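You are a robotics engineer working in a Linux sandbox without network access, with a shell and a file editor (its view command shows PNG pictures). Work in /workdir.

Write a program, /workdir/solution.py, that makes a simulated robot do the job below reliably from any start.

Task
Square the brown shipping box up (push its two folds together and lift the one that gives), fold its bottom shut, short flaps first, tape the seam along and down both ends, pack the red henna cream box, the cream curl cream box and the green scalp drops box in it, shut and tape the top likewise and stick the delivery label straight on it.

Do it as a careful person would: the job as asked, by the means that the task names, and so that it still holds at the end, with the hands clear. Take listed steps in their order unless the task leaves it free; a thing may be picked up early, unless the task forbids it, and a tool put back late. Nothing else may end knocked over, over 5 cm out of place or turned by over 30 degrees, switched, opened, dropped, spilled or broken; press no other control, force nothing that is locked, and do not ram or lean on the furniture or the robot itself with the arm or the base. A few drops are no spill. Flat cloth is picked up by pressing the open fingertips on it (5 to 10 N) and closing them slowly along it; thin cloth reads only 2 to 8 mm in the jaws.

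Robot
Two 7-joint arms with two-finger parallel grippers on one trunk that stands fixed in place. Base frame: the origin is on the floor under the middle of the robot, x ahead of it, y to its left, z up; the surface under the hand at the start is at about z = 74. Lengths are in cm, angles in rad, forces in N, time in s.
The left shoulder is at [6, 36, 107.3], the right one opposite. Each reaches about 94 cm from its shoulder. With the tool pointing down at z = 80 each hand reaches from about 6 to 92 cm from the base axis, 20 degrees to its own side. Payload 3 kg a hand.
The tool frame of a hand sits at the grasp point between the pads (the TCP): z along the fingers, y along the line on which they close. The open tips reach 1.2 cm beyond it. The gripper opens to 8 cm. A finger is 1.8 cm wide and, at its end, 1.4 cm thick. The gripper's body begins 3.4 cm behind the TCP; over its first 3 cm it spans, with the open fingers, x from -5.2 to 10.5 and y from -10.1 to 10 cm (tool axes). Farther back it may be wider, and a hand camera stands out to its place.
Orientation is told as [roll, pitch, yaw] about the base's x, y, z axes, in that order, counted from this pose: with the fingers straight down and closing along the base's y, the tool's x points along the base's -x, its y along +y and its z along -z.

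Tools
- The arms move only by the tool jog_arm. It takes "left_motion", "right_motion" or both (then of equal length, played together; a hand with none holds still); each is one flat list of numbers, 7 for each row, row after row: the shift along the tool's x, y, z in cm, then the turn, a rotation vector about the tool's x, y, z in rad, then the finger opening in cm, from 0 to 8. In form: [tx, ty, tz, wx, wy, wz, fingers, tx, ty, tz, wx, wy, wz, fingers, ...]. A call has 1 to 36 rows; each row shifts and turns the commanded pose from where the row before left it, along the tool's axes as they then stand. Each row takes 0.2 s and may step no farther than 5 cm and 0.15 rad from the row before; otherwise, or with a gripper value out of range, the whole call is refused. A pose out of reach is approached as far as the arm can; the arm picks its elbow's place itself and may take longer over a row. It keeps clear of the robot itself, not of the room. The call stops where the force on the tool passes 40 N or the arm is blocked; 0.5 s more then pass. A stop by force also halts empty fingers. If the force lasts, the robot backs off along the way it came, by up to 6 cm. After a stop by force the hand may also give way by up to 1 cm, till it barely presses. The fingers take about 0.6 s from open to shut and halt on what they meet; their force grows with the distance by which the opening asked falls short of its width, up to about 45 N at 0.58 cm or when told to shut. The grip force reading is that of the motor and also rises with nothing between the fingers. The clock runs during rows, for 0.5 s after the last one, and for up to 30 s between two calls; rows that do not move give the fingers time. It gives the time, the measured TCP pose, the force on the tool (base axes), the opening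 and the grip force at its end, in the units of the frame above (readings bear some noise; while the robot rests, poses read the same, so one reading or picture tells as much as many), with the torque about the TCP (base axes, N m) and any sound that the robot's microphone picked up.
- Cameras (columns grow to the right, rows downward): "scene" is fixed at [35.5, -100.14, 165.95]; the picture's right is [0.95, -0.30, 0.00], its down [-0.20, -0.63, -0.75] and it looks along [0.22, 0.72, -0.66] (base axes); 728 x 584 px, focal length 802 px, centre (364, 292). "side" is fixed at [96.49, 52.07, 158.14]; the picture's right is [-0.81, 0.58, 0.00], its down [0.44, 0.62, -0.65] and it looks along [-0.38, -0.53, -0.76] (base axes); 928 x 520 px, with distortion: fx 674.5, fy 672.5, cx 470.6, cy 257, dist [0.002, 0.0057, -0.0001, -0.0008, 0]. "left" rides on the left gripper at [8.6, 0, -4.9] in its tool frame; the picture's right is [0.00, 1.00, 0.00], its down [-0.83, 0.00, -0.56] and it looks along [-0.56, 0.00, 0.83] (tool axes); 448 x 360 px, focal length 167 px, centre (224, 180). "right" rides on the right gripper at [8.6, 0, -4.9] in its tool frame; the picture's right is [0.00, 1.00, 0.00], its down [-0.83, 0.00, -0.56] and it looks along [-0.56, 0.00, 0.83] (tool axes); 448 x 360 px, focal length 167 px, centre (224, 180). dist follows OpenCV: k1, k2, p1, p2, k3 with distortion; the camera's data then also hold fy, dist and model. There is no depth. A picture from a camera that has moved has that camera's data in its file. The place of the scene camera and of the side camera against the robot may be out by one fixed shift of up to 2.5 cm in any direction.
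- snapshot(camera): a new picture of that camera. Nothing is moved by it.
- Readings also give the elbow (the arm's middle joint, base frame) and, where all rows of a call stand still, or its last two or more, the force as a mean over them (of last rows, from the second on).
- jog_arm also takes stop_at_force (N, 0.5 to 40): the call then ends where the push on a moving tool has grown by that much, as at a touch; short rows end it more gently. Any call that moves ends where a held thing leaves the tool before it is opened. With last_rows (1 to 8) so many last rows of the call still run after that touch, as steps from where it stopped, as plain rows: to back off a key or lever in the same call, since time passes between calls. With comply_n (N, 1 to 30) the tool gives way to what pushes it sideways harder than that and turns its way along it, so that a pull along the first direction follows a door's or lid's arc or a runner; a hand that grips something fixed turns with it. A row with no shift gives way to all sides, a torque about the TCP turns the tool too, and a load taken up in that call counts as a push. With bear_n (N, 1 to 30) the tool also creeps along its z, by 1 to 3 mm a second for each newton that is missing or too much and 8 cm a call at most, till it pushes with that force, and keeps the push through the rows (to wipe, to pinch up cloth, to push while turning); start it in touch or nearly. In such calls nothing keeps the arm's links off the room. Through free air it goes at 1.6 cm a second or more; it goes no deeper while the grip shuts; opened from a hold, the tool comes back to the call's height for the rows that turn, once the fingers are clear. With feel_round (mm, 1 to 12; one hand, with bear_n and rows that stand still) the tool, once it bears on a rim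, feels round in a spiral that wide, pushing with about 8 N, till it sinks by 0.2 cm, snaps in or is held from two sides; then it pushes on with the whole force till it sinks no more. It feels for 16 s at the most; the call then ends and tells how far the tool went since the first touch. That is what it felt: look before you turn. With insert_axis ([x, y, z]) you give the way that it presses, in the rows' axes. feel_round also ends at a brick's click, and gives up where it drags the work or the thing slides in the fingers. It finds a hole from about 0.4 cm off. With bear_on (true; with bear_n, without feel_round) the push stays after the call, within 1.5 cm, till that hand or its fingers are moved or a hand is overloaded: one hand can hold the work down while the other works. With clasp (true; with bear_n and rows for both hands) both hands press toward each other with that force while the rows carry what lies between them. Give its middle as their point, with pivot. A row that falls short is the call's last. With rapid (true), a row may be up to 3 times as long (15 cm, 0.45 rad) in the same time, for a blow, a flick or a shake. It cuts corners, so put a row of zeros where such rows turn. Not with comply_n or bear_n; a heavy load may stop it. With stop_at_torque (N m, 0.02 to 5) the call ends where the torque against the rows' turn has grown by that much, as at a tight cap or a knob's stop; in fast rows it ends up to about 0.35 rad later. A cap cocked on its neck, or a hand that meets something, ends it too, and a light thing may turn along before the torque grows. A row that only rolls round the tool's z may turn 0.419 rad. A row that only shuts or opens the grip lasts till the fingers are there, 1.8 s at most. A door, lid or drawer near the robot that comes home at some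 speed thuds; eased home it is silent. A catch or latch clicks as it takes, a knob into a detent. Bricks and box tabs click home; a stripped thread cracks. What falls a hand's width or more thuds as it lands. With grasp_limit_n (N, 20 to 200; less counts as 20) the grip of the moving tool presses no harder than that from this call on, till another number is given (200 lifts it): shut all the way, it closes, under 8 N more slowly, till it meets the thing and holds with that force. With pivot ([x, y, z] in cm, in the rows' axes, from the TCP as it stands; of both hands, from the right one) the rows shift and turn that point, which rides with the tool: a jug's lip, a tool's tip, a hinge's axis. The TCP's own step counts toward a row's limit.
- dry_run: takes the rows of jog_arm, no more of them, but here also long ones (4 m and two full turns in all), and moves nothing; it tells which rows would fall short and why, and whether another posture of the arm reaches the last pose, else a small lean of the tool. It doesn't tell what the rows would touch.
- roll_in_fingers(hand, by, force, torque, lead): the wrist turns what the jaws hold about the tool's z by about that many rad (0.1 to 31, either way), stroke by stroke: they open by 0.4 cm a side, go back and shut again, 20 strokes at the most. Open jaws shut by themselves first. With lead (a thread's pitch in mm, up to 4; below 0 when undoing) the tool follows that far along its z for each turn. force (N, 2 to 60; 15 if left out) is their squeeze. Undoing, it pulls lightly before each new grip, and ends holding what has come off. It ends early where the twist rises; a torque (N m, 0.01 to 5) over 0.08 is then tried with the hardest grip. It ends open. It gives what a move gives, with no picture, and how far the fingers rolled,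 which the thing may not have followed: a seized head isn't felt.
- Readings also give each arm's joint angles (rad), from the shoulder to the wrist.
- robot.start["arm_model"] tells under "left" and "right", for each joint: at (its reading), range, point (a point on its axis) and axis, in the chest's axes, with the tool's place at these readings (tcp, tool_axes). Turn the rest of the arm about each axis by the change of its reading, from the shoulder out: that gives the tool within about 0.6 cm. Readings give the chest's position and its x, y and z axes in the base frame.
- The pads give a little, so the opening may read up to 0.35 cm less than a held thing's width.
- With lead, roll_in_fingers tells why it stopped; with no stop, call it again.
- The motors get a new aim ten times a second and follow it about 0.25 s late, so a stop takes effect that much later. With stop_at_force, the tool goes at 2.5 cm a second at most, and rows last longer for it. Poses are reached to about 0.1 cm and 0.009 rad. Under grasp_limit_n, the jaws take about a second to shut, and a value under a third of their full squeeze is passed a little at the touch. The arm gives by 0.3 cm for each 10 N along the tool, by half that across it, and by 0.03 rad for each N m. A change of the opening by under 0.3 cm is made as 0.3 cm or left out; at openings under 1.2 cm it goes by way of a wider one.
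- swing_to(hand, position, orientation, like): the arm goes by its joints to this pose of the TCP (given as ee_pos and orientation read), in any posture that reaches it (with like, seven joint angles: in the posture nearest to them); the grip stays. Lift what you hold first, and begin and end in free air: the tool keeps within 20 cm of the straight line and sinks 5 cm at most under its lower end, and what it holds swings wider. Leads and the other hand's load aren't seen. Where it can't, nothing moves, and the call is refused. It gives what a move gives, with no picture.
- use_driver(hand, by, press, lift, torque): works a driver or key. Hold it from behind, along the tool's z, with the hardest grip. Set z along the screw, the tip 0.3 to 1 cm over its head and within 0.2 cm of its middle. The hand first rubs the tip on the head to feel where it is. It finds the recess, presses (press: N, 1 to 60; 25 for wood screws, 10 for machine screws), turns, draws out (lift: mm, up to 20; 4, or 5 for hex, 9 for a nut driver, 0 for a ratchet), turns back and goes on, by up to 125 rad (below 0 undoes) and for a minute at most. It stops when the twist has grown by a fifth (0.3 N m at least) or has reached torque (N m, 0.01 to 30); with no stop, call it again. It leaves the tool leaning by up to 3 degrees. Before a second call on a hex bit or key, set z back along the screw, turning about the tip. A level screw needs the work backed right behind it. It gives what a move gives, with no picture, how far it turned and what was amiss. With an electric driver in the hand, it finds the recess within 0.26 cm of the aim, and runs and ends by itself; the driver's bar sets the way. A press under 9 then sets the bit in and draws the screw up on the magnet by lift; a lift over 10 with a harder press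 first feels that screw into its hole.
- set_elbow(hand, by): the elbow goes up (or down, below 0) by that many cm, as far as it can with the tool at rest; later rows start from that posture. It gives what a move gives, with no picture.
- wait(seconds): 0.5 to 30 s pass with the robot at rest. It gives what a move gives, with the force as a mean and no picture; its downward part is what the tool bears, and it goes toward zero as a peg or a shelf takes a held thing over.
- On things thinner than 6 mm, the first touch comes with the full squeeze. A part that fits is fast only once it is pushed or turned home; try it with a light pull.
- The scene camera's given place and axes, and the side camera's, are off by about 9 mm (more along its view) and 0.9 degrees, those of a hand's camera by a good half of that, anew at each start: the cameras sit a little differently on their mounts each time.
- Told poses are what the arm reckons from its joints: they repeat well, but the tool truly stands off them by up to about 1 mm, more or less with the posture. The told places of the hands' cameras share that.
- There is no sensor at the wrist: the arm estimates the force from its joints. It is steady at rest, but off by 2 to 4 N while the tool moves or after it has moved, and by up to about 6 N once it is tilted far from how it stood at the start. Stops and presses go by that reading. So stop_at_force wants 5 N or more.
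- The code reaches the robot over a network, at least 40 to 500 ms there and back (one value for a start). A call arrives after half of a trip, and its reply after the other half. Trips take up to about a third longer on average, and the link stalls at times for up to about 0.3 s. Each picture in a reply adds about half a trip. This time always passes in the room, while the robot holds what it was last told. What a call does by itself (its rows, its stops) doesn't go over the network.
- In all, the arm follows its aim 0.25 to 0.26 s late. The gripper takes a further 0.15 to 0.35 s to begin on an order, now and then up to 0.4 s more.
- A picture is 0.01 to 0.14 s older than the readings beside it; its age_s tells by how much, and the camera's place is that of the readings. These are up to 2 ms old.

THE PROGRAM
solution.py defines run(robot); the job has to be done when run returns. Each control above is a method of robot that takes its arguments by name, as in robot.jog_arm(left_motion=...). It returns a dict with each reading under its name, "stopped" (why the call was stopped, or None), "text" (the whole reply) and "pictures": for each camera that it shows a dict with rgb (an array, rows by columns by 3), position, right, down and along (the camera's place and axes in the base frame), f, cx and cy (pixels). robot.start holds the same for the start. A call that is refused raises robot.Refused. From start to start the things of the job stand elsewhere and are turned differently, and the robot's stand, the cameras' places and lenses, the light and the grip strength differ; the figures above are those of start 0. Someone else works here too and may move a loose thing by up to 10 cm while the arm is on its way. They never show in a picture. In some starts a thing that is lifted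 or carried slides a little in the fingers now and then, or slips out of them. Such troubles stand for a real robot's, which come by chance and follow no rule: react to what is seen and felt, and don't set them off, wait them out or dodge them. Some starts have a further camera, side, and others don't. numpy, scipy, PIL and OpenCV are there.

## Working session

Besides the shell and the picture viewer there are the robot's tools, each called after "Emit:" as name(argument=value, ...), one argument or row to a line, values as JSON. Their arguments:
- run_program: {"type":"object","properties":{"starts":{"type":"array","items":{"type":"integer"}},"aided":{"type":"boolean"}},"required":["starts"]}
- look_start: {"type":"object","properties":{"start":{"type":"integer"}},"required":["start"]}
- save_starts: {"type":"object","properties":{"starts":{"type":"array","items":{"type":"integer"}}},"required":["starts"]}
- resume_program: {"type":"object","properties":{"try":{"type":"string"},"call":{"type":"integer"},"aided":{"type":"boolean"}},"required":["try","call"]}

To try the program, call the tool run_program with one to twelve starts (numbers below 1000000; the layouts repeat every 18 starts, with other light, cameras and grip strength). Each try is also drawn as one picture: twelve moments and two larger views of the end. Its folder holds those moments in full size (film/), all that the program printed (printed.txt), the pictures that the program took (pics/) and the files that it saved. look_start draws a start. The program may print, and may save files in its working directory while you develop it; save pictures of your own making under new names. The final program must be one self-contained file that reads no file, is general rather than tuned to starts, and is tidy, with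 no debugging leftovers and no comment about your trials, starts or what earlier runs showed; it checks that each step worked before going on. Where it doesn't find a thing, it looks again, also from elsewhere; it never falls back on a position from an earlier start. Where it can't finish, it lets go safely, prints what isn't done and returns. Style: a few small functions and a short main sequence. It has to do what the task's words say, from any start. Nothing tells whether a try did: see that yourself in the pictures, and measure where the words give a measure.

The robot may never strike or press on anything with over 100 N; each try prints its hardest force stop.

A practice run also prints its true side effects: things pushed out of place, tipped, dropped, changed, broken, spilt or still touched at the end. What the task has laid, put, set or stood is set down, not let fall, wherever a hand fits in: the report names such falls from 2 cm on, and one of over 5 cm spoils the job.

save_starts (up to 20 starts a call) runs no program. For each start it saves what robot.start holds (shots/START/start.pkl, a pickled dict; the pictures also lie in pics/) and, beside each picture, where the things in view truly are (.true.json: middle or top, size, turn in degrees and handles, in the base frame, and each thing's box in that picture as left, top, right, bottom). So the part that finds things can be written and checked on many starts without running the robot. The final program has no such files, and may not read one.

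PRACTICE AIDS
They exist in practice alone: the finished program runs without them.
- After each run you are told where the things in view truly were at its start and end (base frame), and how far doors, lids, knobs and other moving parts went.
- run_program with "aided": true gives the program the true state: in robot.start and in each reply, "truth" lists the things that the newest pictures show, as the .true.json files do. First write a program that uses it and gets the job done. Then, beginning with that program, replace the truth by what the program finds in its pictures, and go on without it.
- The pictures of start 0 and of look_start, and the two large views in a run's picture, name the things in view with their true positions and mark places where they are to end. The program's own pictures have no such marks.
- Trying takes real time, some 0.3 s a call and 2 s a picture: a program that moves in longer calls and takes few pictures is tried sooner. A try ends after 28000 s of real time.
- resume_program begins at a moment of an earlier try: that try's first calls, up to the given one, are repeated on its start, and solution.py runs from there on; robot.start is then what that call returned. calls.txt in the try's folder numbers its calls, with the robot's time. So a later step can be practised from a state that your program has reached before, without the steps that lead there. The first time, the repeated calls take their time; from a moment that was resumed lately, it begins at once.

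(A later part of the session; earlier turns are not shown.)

View /workdir/v/a.png

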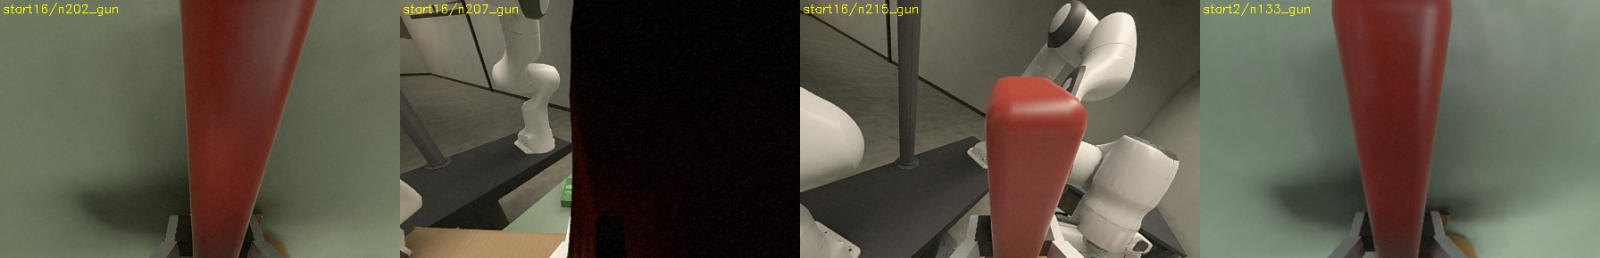

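```bash
cd /workdir; ls; wc -l src/*
```

```text
__pycache__
bak
bc.py
boxlib.py
bt.py
build.sh
crop.py
dev.py
dry.py
e1.py
ex.py
ik1.py
kin.py
lay.py
lg.sh
mk.sh
nv.py
pics
pipe.py
pl.py
runs
shots
show.py
solution.py
src
st
start0
sv.py
t.py
util.py
v
vt.py
xlib.py
   95 src/a_base.py
  108 src/b_motion.py
  242 src/c_vision.py
  136 src/d_plan.py
  267 src/e_steps.py
  263 src/f_box.py
   47 src/g_main.py
 1158 total
```

```bash
cd /workdir; cat src/a_base.py src/b_motion.py
```

```text
"""Squares up a shipping box, tapes its bottom, packs three cartons, tapes its top and labels it.

Lengths are in cm, angles in degrees, forces in N. Things are found with the two hand cameras.
"""
import itertools
import re

import cv2
import numpy as np
from numpy.linalg import norm
from scipy.ndimage import distance_transform_edt, map_coordinates
from scipy.optimize import least_squares
from scipy.spatial.transform import Rotation

HANDS = ("left", "right")
SIDE = {"left": 1, "right": -1}
SHOULDER = {"left": (6, 36), "right": (6, -36)}
HOME = {"left": np.array([48., 25, 108]), "right": np.array([48., -48, 108])}
WRIST = {"left": -75, "right": 53}      # the middle of the range of yaws with the fingers down
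TABLE = 74.0
CAMERA = (8.6, 0, -4.9)                 # in the tool frame
END, WALL = 12.2, 8.68                  # from the middle of the box to its end walls and long walls
UPRIGHT, ON_FLAPS = 84.25, 92.65        # the height of the box's rim
CARTONS = {"green": (11.0, 3.8, 3.6), "cream": (13.0, 4.6, 3.8), "red": (14.0, 5.2, 3.6)}


class Trouble(Exception):
    """A step did not work."""


# ---------------------------------------------------------------- geometry

def vec(*values):
    return np.array(values, float)


def sin(angle):
    return np.sin(np.radians(angle))


def cos(angle):
    return np.cos(np.radians(angle))


def rot(rotvec):
    return Rotation.from_rotvec(rotvec).as_matrix()


def spin(before, after):
    return Rotation.from_matrix(before.T @ after).as_rotvec()


def rx(angle):
    return rot([np.radians(angle), 0, 0])


def ry(angle):
    return rot([0, np.radians(angle), 0])


def rz(angle):
    return rot([0, 0, np.radians(angle)])


def down(yaw=0):
    """Tool axes with the fingers down. At yaw 0 they close along y and the camera looks toward +x."""
    return rz(yaw) @ np.diag([-1., 1, -1])


def wrap(angle, around=0, period=360):
    return (angle - around + period / 2) % period - period / 2 + around


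def block(xs, ys, zs):
    return np.array(list(itertools.product(xs, ys, zs)), float)


class Frame:
    """A level frame. Calling it turns a tool pose given in it into a waypoint."""

    def __init__(self, x, y, yaw, z=0.):
        self.origin, self.yaw, self.axes = vec(x, y, z), yaw, rz(yaw)

    def __call__(self, x, y, z, axes=None, gap=None):
        return self.world(vec(x, y, z)), None if axes is None else self.axes @ axes, gap

    def tip(self, point, axes, part, gap=None):
        """The waypoint that brings a part of the tool to a point."""
        return self(*(vec(*point) - axes @ vec(*part)), axes, gap)

    def world(self, points):
        return self.origin + np.asarray(points) @ self.axes.T

    def local(self, points):
        return (np.asarray(points) - self.origin) @ self.axes


# ---------------------------------------------------------------- moving and looking

def grip(gap):
    return None, None, gap


def interpolate(aims, routes, step, turn):
    """Cuts routes that are played together into poses at most step cm and turn degrees apart."""
    poses = []
    for waypoints in itertools.zip_longest(*routes.values(), fillvalue=grip(None)):
        ends = {hand: [old if new is None else new for old, new in zip(aims[hand], waypoint)]
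                for hand, waypoint in zip(routes, waypoints)}
        moves = {hand: (ends[hand][0] - aims[hand][0], spin(aims[hand][1], ends[hand][1])) for hand in routes}
        count = int(max(max(norm(shift) / step, np.degrees(norm(twist)) / turn) for shift, twist in moves.values()) + .999) or 1
        poses += [{hand: (aims[hand][0] + t * shift, aims[hand][1] @ rot(t * twist), ends[hand][2])
                   for hand, (shift, twist) in moves.items()} for t in np.arange(1, count + 1) / count]
        aims = ends
    return poses


class Bot:
    """The robot, and what it has learnt of the room. A waypoint is (position, axes, gap); None keeps a value."""

    def __init__(self, robot):
        self.robot, self.reply = robot, robot.start
        self.aim = {hand: (*self.pose(hand), 8.) for hand in HANDS}
        self.holding, self.attempt = None, 0
        self.colour, self.mount = {}, {hand: np.zeros(6) for hand in HANDS}
        self.place, self.rim, self.depth = {}, None, 0
        self.work = self.zone = self.table = self.room = None

    def read(self, hand, what):
        return np.array(self.reply[f"{hand}_{what}"], float)

    def pose(self, hand):
        return self.read(hand, "ee_pos"), Rotation.from_euler("xyz", self.read(hand, "orientation")).as_matrix() @ down()

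    def take_pose(self, *hands):
        """Goes on from where the hands are, after the robot has changed their aim by itself."""
        for hand in hands:
            self.aim[hand] = (*self.pose(hand), self.aim[hand][2])

    def go(self, left=(), right=(), step=4., turn=8.5, **options):
        """Moves through the waypoints. Tells whether a touch (stop_at_force) ended the move."""
        routes = {hand: route for hand, route in zip(HANDS, (left, right)) if route}
        poses = interpolate(self.aim, routes, step, turn)
        while poses:
            rows = {hand + "_motion": [] for hand in routes}
            for pose in poses[:36]:
                for hand, (position, axes, gap) in pose.items():
                    before, turned, _ = self.aim[hand]
                    rows[hand + "_motion"] += map(float, (*(position - before) @ turned, *spin(turned, axes), gap))
                self.aim.update(pose)
            self.reply = self.robot.jog_arm(**rows, **options)
            stop, text = self.reply["stopped"] or "", self.reply["text"]
            missed = max(norm(self.pose(hand)[0] - self.aim[hand][0]) for hand in routes)
            self.take_pose(*(HANDS if stop else routes if "out of reach" in text else ()))
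            if "held thing" in stop and not self.holding:
                poses = poses[min(int(re.search(r"row (\d+)", text).group(1)), len(poses)) - 1:]
            elif "held thing" in stop:
                lost, self.holding = self.holding, None
                raise Trouble(f"the {lost} slipped out of the hand")
            elif stop and ("stop_at_force" not in options or "its limit" in stop):
                raise Trouble(stop)
            elif stop:
                return True
            elif "out of reach" in text and missed > 2:
                raise Trouble("a pose is out of reach")
            else:
                poses = poses[36:]
            poses = interpolate(self.aim, {hand: [pose[hand] for pose in poses] for hand in routes}, step + .3, turn + .05)
        return False

    def both(self, waypoint, values, **options):
        """Moves the hands as a pair: waypoint takes the hand's side and one of the values."""
        return self.go(*[[waypoint(SIDE[hand], *value) for value in values] for hand in HANDS], **options)

    def above(self, hand, position, yaw, gap=None):
        """A route to a pose with the fingers down that turns the wrist within its range."""
        here, axes, _ = self.aim[hand]
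        now = wrap(np.degrees(np.arctan2(-axes[1, 0], -axes[0, 0])), WRIST[hand])
        return [((here + position) / 2, down((now + yaw) / 2), gap), (position, down(yaw), gap)]

    def raised(self, hand, height):
        return vec(*self.aim[hand][0][:2], max(height, self.aim[hand][0][2])), None, None

    def swing(self, hand, position, axes, like):
        orientation = Rotation.from_matrix(axes @ down()).as_euler("xyz")
        self.reply = self.robot.swing_to(hand=hand, position=position.tolist(), orientation=orientation.tolist(), like=like)
        self.take_pose(hand)
        if self.reply["stopped"]:
            raise Trouble(self.reply["stopped"])

    def home(self, *hands):
        for hand in hands:
            self.swing(hand, HOME[hand], down(), [.2, 0, 0, 2.2, 0, .9, .1])

    def wait(self, seconds):
        self.reply = self.robot.wait(seconds=seconds)

    def picture(self, hand):
        position, axes = self.pose(hand)
        return {**self.robot.snapshot(camera=hand)["pictures"][hand], "fingertips": position + axes @ (1, 0, 1.2)}

    def look(self, *hands):
        return [View(hand, self.picture(hand), self.colour[hand], self.mount[hand]) for hand in hands]
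```

```bash
cd /workdir; cat src/c_vision.py src/d_plan.py
```

```text
# ---------------------------------------------------------------- vision

# Ranges of log(red / green), log(blue / green) and log(green), all relative to the table's colour.
COLOURS = {"table": ((-.08, .08), (-.12, .09), (-1.2, 1)), "card": ((.25, .5), (-.42, -.08), (-2, 1)),
           "red": ((.33, 9), (-.07, 1), (-2, 1)), "cream": ((.16, .29), (-.08, .075), (-.1, 2)),
           "green": ((-9, -.1), (-9, 0), (-1.2, 1)), "white": ((.1, .22), (.085, .25), (.1, 2)),
           "tape": ((.33, 1), (-2, -.42), (-2, 1))}
CELL, CORNER = .5, vec(15, -95)         # the map of the table
GRID = np.stack(np.meshgrid(*[c + CELL * np.arange(n) for c, n in zip(CORNER, (190, 320))], indexing="ij"), -1)


def table_colour(pictures):
    pixels = np.vstack([p["rgb"][:220:3, ::3].reshape(-1, 3) for p in pictures]) + 4.
    greenish = (pixels[:, 1] > 1.02 * pixels[:, 0]) & (pixels[:, 1] > pixels[:, 2]) & (pixels[:, 1] > 50)
    return np.median(pixels[greenish], 0)


class View:
    """A hand camera's picture. mount is the camera's error of place and axes, shared by its views."""

    def __init__(self, hand, picture, table, mount):
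        self.hand, self.mount = hand, mount
        self.place = vec(*picture["position"])
        self.axes = Rotation.from_matrix(np.c_[picture["right"], picture["down"], picture["along"]]).as_matrix()
        self.focal, self.centre = vec(picture["f"], picture.get("fy", picture["f"])), vec(picture["cx"], picture["cy"])
        image = picture["rgb"].astype(np.float32)
        if picture.get("dist") is not None:
            image = cv2.undistort(image, np.r_[np.c_[np.diag(self.focal), self.centre], [[0, 0, 1]]], vec(*picture["dist"]))
        self.rgb = (cv2.GaussianBlur(image, (0, 0), .7) + 4) / table.astype(np.float32)
        self.limit = vec(image.shape[1], self.project(picture["fingertips"])[1]) - 4

    def mask(self, colour):
        red, green, blue = np.log(self.rgb).transpose(2, 0, 1)
        tests = zip((red - green, blue - green, green), COLOURS[colour])
        return np.all([(low < value) & (value < high) for value, (low, high) in tests], 0).astype(np.float32)

    def contrast(self, colour):
        """A picture in which a thing of that colour is brighter than what lies round it."""
        warmth = self.rgb[..., 0] - self.rgb[..., 1]
        return {"green": -warmth, "white": self.rgb[..., 2] - .3}.get(colour, warmth)

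    def project(self, points, mount=None):
        mount = self.mount if mount is None else mount
        local = ((points - self.place) @ self.axes - mount[:3]) @ rot(np.radians(mount[3:]))
        return self.centre - .5 + self.focal * local[..., :2] / np.maximum(local[..., 2:], .5)

    def shows(self, pixels):
        """Which of the pixels lie in the picture, above the fingers."""
        return ((pixels > 3) & (pixels < self.limit)).all(-1)


def sample(image, pixels):
    return map_coordinates(image, [pixels[..., 1], pixels[..., 0]], order=1, mode="nearest")


def share(views, colour, points):
    """For each point, the share of the views of it that show the colour there, and their number."""
    hits, count = np.zeros((2, *points.shape[:-1]))
    for view in views:
        pixels = view.project(points)
        seen = view.shows(pixels)
        hits += seen * sample(view.mask(colour), pixels)
        count += seen
    return hits / np.maximum(count, 1), count


def level(z):
    return np.dstack([GRID, np.full(GRID.shape[:2], z)])


def search(views, layers, yaws, near=None):
    """The best place and yaw on the table for a pattern of (colour, height, weight of x and y) layers."""
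    maps = [share(views, colour, level(z))[0].astype(np.float32) for colour, z, _ in layers]
    offsets = np.stack(np.meshgrid(*[CELL * np.arange(-56, 57)] * 2, indexing="ij"), -1)
    best = (-np.inf,)
    for yaw in yaws:
        kernels = [weight(*np.moveaxis(offsets @ rz(yaw)[:2, :2], -1, 0)).astype(np.float32) for _, _, weight in layers]
        score = sum(cv2.filter2D(m, -1, k / k[k > 0].sum(), borderType=cv2.BORDER_CONSTANT) for m, k in zip(maps, kernels))
        if near is not None:
            score[norm(GRID - near[:2], axis=-1) > 16] = 0
        cell = np.unravel_index(score.argmax(), score.shape)
        best = max(best, (score[cell] / len(layers), *GRID[cell], yaw))
    return vec(*best[1:]), best[0]


def patch(length, width, centre=(0, 0), rim=2.5):
    """A weight that is 1 on a rectangle and negative round it."""
    def weight(x, y):
        outside = np.maximum(abs(x - centre[0]) - length / 2, abs(y - centre[1]) - width / 2)
        return np.where(outside < 0, 1, -.5 * (outside < rim))
    return weight


def outline(view, parts):
    """Points along the silhouette of convex parts: corner numbers, the share between them, and the normals."""
    pixels, first = view.project(np.vstack(parts)), np.cumsum([0] + [len(part) for part in parts])
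    hulls = [a + cv2.convexHull(pixels[a:b].astype(np.float32), returnPoints=False)[:, 0] for a, b in zip(first, first[1:])]
    rows = []
    for hull in hulls:
        for i, j in zip(hull, np.roll(hull, -1)):
            length = norm(pixels[j] - pixels[i])
            if 1 < length < 2000:
                normal = (pixels[j] - pixels[i])[::-1] * (1, -1) / length
                rows += [(i, j, t, *normal) for t in np.linspace(0, 1, 3 + int(min(length / 5, 60)))[1:-1]]
    rows = np.reshape(rows, (-1, 5))
    at = view.project(between(parts, rows))
    keep = view.shows(at)
    for hull in hulls:
        corners, edges = pixels[hull], pixels[np.roll(hull, -1)] - pixels[hull]
        offsets = (at + .3 * rows[:, 3:])[:, None] - corners
        keep &= (offsets[..., 0] * edges[:, 1] - offsets[..., 1] * edges[:, 0] > 0).any(1)
    return rows[keep]


def between(parts, rows):
    corners = np.vstack(parts)
    return corners[rows[:, 0].astype(int)] * (1 - rows[:, 2:3]) + corners[rows[:, 1].astype(int)] * rows[:, 2:3]


def find_edges(view, colour, parts, reach):
    """Looks across the silhouette for the thing's edge. Gives the rows with one, its pixels, and the rows' number."""
    rows = outline(view, parts)
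    at, steps = view.project(between(parts, rows)), np.arange(-reach - 1.5, reach + 1.6, .5)
    profile = sample(view.contrast(colour), at[:, None] + steps[:, None] * rows[:, None, 3:])
    drop = profile[:, :-6] - profile[:, 6:]
    inner, each = (drop - .5 * abs(profile[:, 6:]))[:, 1:-1], np.arange(len(rows))
    peak = inner.argmax(1) + 1
    before, top, after = (drop[each, peak + k] for k in (-1, 0, 1))
    found = (inner.max(1) > .025) & (2 * top > before + after)
    shift = steps[peak + 3] + .5 * np.clip((after - before) / np.maximum(4 * top - 2 * before - 2 * after, 1e-6), -2, 2)
    return rows[found], (at + shift[:, None] * rows[:, 3:])[found], len(rows)


def fit(views, models, guesses, reaches=(9, 5, 3, 2), calibrate=False):
    """Fits models (colour, shape function) to their edges in the views.

    Gives their parameters and the share of each outline that lies on an edge. With calibrate
    the cameras' mounts are fitted too.
    """
    cuts = np.cumsum([len(guess) for guess in guesses])
    mounts = {view.hand: view.mount for view in views}
    start = np.concatenate([*guesses, *(mounts.values() if calibrate else ())])
    firmness = np.concatenate([np.where(np.arange(len(guess)) < 2, 1, .2) for guess in guesses] + [np.ones(len(start) - cuts[-1])])

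    def errors(values):
        *poses, rest = np.split(values, cuts)
        trial = dict(zip(mounts, rest.reshape(-1, 6)))
        shapes = [shape(pose) for (_, shape), pose in zip(models, poses)]
        return [((view.project(between(shapes[n], rows), trial.get(view.hand)) - pixels) * rows[:, 3:]).sum(1)
                for n, view, rows, pixels, _ in edges]

    def residuals(values, scale):
        error = np.concatenate(errors(values)) / scale
        return np.r_[scale * np.sign(error) * np.sqrt(np.log1p(error ** 2)), firmness * (values - start)]

    values = start
    for reach in reaches:
        poses = np.split(values, cuts)[:-1]
        edges = [(n, view, *find_edges(view, colour, shape(poses[n]), reach))
                 for n, (colour, shape) in enumerate(models) for view in views]
        values = start + least_squares(lambda step: residuals(start + step, reach / 4), values - start, method="lm",
                                       x_scale=1., max_nfev=15 * len(start)).x
        for mount, new in zip(mounts.values(), values[cuts[-1]:].reshape(-1, 6)):
            mount[:] = new
    good, total = np.zeros((2, len(models)))
    for (n, *_, count), error in zip(edges, errors(values)):
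        good[n] += (abs(error) < 1.5).sum()
        total[n] += count
    return np.split(values, cuts)[:-1], good / np.maximum(total, 25)


# ---------------------------------------------------------------- the things

def rigid(colour, *parts):
    return colour, lambda pose: [Frame(*pose, TABLE).world(part) for part in parts]


def disc(x, y, radius, zs):
    return np.array([rz(a) @ vec(radius, 0, z) + (x, y, 0) for a in range(0, 360, 15) for z in zs])


def carton_block(name):
    length, width, height = CARTONS[name]
    return block((-length / 2, length / 2), (-width / 2, width / 2), (0, height))


# The flat box has x toward the fold that gives and y toward its top flaps. The gun's origin is where it is
# gripped, with x toward its roller. The label has x toward the end that lies on the feeder.
ROLL = disc(8.92, 2.65, 5.33, (.5, 5.55))
HANDLE = np.vstack([block((-9.8, 2.8), (-.95, .95), (1.6, 4.25)), block((-9.3, 2.8), (-.45, .45), (1.1, 4.75))])
MODELS = {name: rigid(name, carton_block(name)) for name in CARTONS}
MODELS["flat"] = rigid("card", block((-20.5, 3.5), (-13.6, 13.6), (0, .35)), block((-3.5, 20.5), (-13.6, 13.6), (1.05, 1.4)),
                       block((-20.5, -3.5), (-13.15, 13.15), (.45, .8)), block((3.5, 20.5), (-13.15, 13.15), (.3, .65)))
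MODELS["label"] = rigid("white", block((-5.7, 5.7), (-3.8, 3.8), (7.5,)))
MODELS["gun"] = rigid("red", ROLL, HANDLE)
PATTERNS = {name: ([(name, TABLE + size[2], patch(*size[:2]))], range(-90, 90, 10)) for name, size in CARTONS.items()}
PATTERNS["flat"] = [("card", TABLE + 1, patch(41, 27.2))], range(-180, 0, 4)
PATTERNS["label"] = [("white", TABLE + 7.5, patch(11.4, 7.6, rim=2))], range(-90, 90, 10)
PATTERNS["gun"] = [("red", TABLE + 4.4, patch(12, 2.4, (-3.8, 0), 2)), ("red", TABLE + 5.5, patch(6, 6, (8.9, 2.6), 2)),
                   ("tape", TABLE + 4.5, lambda x, y: 1. * (abs(np.hypot(x - 8.9, y - 2.6) - 4.6) < 1))], range(-180, 180, 8)


def box_parts(skew, flaps, lower_flaps):
    """The walls and the flaps, from the middle of the rim. The upper flaps are those at -x, +x, -y and +y."""
    along, across, up = vec(1, 0, 0), rz(-skew)[:, 1], vec(0, 0, 1)
    parts = [np.vstack([block((-x, x), (-y, y), (-10.1, -.1)) for x, y in ((12, 8.72), (12.22, 8.1))]) @ [along, across, up]]
    hinges = [(-END * along - up / 4, -across, 7.9), (END * along - up / 4, across, 7.9),
              (-WALL * across, along, 11.6), (WALL * across, -along, 11.6)]
    for (middle, axis, half), angle in zip(hinges, flaps):
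        flap, axes = block((-half, half), (-.17, .17), (0, 8.5)), [axis, np.cross(up, axis), up]
        parts += [middle + flap @ rx(angle) @ axes] + [(middle + flap @ axes) * (1, 1, -1) - 10.1 * up] * lower_flaps
    return parts


def fit_box(views, rim, pose):
    """Finds the box near a pose: x, y, yaw, skew and the upper flaps' angles. With no rim it lies on its side."""
    def shape(pose):
        parts = box_parts(pose[3], pose[4:], rim != UPRIGHT)
        if rim:
            return [Frame(*pose[:3], rim).world(part) for part in parts]
        return [Frame(*pose[:3], TABLE + .25 + WALL * cos(pose[3])).world((part + (0, 0, 5.05)) @ rx(-90)) for part in parts]

    layers = ([("card", z, patch(24.6, 17.6)) for z in (TABLE + 1, rim - 1)] if rim else
              [("card", TABLE + .5 + WALL * cos(pose[3]) * (1 + k), patch(24.6, 27, (k * WALL * sin(pose[3]), 0))) for k in (-1, 1)])
    place, _ = search(views, layers, pose[2] + np.arange(-40, 41, 8), pose)
    (pose,), (quality,) = fit(views, [("card", shape)], [np.r_[place, pose[3:]]], (16, 9, 5, 3, 2))
    return quality, pose


def orient_flat(views, pose):
    """Turns the flat box's pose by half a turn if the dark slots between its flaps lie the other way."""
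    def brightness(x):
        ratios = []
        for view in views:
            lines = block((-12, -10, -8, 8, 10, 12), x + np.arange(-2, 2.1, .25), (1,))[:, [1, 0, 2]].reshape(6, -1, 3)
            pixels = view.project(Frame(*pose, TABLE).world(lines))
            values = sample(view.rgb[..., 1], pixels)[view.shows(pixels).all(1)]
            ratios += [line.min() / np.median(line) for line in values]
        return np.median(ratios or [.8])
    return turned(pose, wrap(pose[2] + 180 * (brightness(3.5) < brightness(-3.5)), -90))


# ---------------------------------------------------------------- planning where things go

# Footprints are lists of rectangles (x from, x to, y from, y to), each in the frame of its thing.
FLAT = [(-20.5, 20.5, -13.6, 13.6)]
GUN = [(-10, 3, -1.2, 1.2), (3, 14.5, -4.7, 8), (14.5, 21, -4.7, 1)]
FEEDER = [(-3.4, 8.6, -5.9, 5.9), (-5.7, -3.4, -3.8, 3.8)]
LABEL_HAND = [(-23, -5.7, -5, 5)]
GRIP_OFFSET = 2.65                      # a carton is held this far off its middle, so that the hand fits in the box
CARTON_HAND = [(-.8, 7.8, -10.2, 10.2), (-7.9, -.8, -3, 3)]
SQUARING_HANDS = [(-29.2, 26.3, -10.2, 10.2), (-36.5, 33.5, -2.5, 2.5)]
SQUARING_FINGERS = [(-27.5, 24, -4.5, 4.5)]
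BOX = [(-12.4, 12.4, -8.9, 8.9)]
FLIPPING = [(-14.5, 14.5, -22, 22), (-18, 18, -9, 9)]
TAPING = [(-20, 20.5, -4, 4), (-11, 11, -17, 17), (-13, 13, -9, 9)]
FOLD_YAW, TAPE_YAW, PACK_YAW = -25, 30, -19


def carton_print(name, fingers=False):
    length, width, _ = CARTONS[name]
    return [(GRIP_OFFSET - 1, GRIP_OFFSET + 1, -width / 2 - 2.3, width / 2 + 2.3) if fingers
            else (-length / 2, length / 2, -width / 2, width / 2)]


def covered(pose, footprint):
    """The cells of the map under a footprint."""
    x, y, _ = np.moveaxis(Frame(*pose).local(level(0)), -1, 0)
    return np.any([(a < x) & (x < b) & (c < y) & (y < d) for a, b, c, d in footprint], 0)


def clearance(taken):
    """A map of the distance from the cells that are taken, negative within them."""
    return CELL * (distance_transform_edt(~taken) - distance_transform_edt(taken))


def crowding(room, poses, footprint, margin):
    """How far a footprint at each of the poses comes within the margin of what a clearance map shows."""
    points = np.concatenate([(np.linspace(a, b, int((b - a) / 2.5) + 2)[:, None]
                              + 1j * np.linspace(c, d, int((d - c) / 2.5) + 2)).ravel() for a, b, c, d in footprint])
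    at = (poses[..., :2] - CORNER) @ [[1], [1j]] + np.exp(1j * np.radians(poses[..., 2:])) * points
    return np.maximum(margin - map_coordinates(room, [at.real / CELL, at.imag / CELL], order=1, mode="nearest").min(-1), 0)


def turned(poses, yaw):
    return poses * (1, 1, 0) + (0, 0, yaw)


def overreach(hand, poses, least, most):
    distance = norm(poses[..., :2] - SHOULDER[hand], axis=-1)
    return np.maximum(np.maximum(least - distance, distance - most), 0)


def map_room(bot, views):
    """Maps how far each place is from an obstacle (room), and from that or the table's edge (table)."""
    part, count = share(views, "table", level(TABLE))
    loose = np.any([covered(bot.place["flat"], FLAT)] + [covered(bot.place[n], carton_print(n)) for n in CARTONS], 0)
    free = (part * count > np.minimum(count / 2, 1.5)) | (clearance(loose) < 1.5)
    free = cv2.morphologyEx(free.astype(np.uint8), cv2.MORPH_CLOSE, np.ones((11, 11))) > 0
    fixed = covered(bot.place["gun"], GUN) | covered(bot.place["label"], FEEDER)
    bot.table, bot.room = clearance(fixed | ~free), clearance(fixed | ~free & (GRID[..., 0] > 62))


def choose_work_place(bot):
    """Where the box is to stand, and at which yaw it is to be turned over."""
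    poses = block(range(47, 58), range(-23, -7), (PACK_YAW, -8, 4))
    cost = (crowding(bot.room, poses, FLIPPING, 2) + crowding(bot.room, turned(poses, TAPE_YAW), TAPING, 2)
            + crowding(bot.table, poses, [(-14, 14, -9, 9)], 1) + overreach("left", poses, 0, 71.5) / 2)
    return poses[(10 * cost + norm((poses - (54, -14, PACK_YAW)) * (1, .7, .2), axis=1)).argmin()]


def choose_label_place(bot):
    """Where the shut box leaves room for the hand that takes the label."""
    poses = block(range(46, 58), range(-28, -9), range(-40, -14, 5))
    room = np.minimum(bot.table, clearance(covered(bot.place["label"], LABEL_HAND)))
    cost = crowding(room, poses, BOX, 2.5) + crowding(bot.room, poses, [(-11, 11, -17, 17)], 2)
    return poses[(10 * cost + norm((poses - turned(bot.work, -25)) * (1, 1, .2), axis=1)).argmin()]


def choose_flat_path(bot):
    """The poses through which the flat box is slid to where both hands have room to square it up."""
    start = bot.place["flat"]
    goals = block(range(49, 64), range(-30, -6), range(-105, -79, 5))
    cost = crowding(bot.table, goals, FLAT, 1) + crowding(bot.room, goals, SQUARING_HANDS, 1.5)
    goal = goals[(10 * cost + norm((goals - (58, -23, -95)) * (1, .5, .15), axis=1)).argmin()]
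    stops = block(range(42, 70, 2), range(-40, -7, 2), np.linspace(start[2], goal[2], 5))
    paths = np.concatenate([np.linspace(start, stops, 8, axis=1), np.linspace(stops, goal, 8, axis=1)[:, 1:]], 1)
    cost = crowding(bot.room, paths, FLAT, 2.5) ** 2 + crowding(bot.table, paths, FLAT, -7) ** 2
    length = norm(np.diff(paths, axis=1) * (1, 1, .3), axis=2).sum(1)
    return paths[(10 * cost.sum(1) + length).argmin()]


def work_zone(bot, path):
    """The cells that have to be free of cartons."""
    prints = [(pose, FLAT) for pose in path] + [(path[-1], SQUARING_FINGERS), (bot.work, FLIPPING),
                                                (turned(bot.work, TAPE_YAW), TAPING)]
    return np.any([covered(*item) for item in prints], 0)


def neighbours(bot, name, flat=True):
    """A clearance map of the other things that lie loose on the table."""
    prints = {"box": BOX, **{other: carton_print(other) for other in CARTONS}, **({"flat": FLAT} if flat else {})}
    others = [covered(bot.place[other][:3], prints[other]) for other in prints if other != name and other in bot.place]
    return clearance(np.any(others, 0))


def grasp_cost(bot, name, poses, margin=0):
    """How badly the left hand fits round a carton at poses whose yaw is the hand's."""
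    return (crowding(bot.room, poses, CARTON_HAND, margin + .6)
            + crowding(neighbours(bot, name, False), poses, carton_print(name, True), margin)
            + np.maximum(abs(poses[:, 2] - WRIST["left"]) - 125, 0) / 5 + overreach("left", poses, 37, 78))


def choose_grasp(bot, name):
    """The carton's pose with the yaw that the hand is to take, and whether the hand fits there."""
    poses = np.array([turned(bot.place[name], wrap(bot.place[name][2] + half, WRIST["left"])) for half in (0, 180)])
    cost = grasp_cost(bot, name, poses)
    best = (cost + abs(poses[:, 2] - WRIST["left"]) / 1000).argmin()
    return poses[best], cost[best] < .3


def choose_nudge(bot, name):
    """A short slide that takes a carton to where the hand fits round it."""
    start, shifts = bot.place[name], block(range(-12, 13), range(-12, 13), (0,))
    paths = np.linspace(start, start + shifts, 8, axis=1)
    cost = (crowding(np.minimum(bot.table, neighbours(bot, name)), paths, carton_print(name), .5).sum(1)
            + grasp_cost(bot, name, choose_grasp(bot, name)[0] + shifts, 1.5))
    return paths[(5 * cost + norm(shifts, axis=1)).argmin()]


def choose_parking(bot, name, zone):
    """A place for a carton outside the work zone."""
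    poses, footprint = block(np.arange(34, 76, 1.5), np.arange(4, 48, 1.5), range(-150, 1, 30)), carton_print(name)
    cost = (crowding(bot.table, poses, footprint, 3) + crowding(clearance(zone), poses, footprint, 2.5)
            + crowding(neighbours(bot, name), poses, footprint, 4) + grasp_cost(bot, name, poses, 1))
    return poses[(20 * cost + norm((poses - (52, 18, -90)) * (1, 1, .05), axis=1)).argmin()]
```

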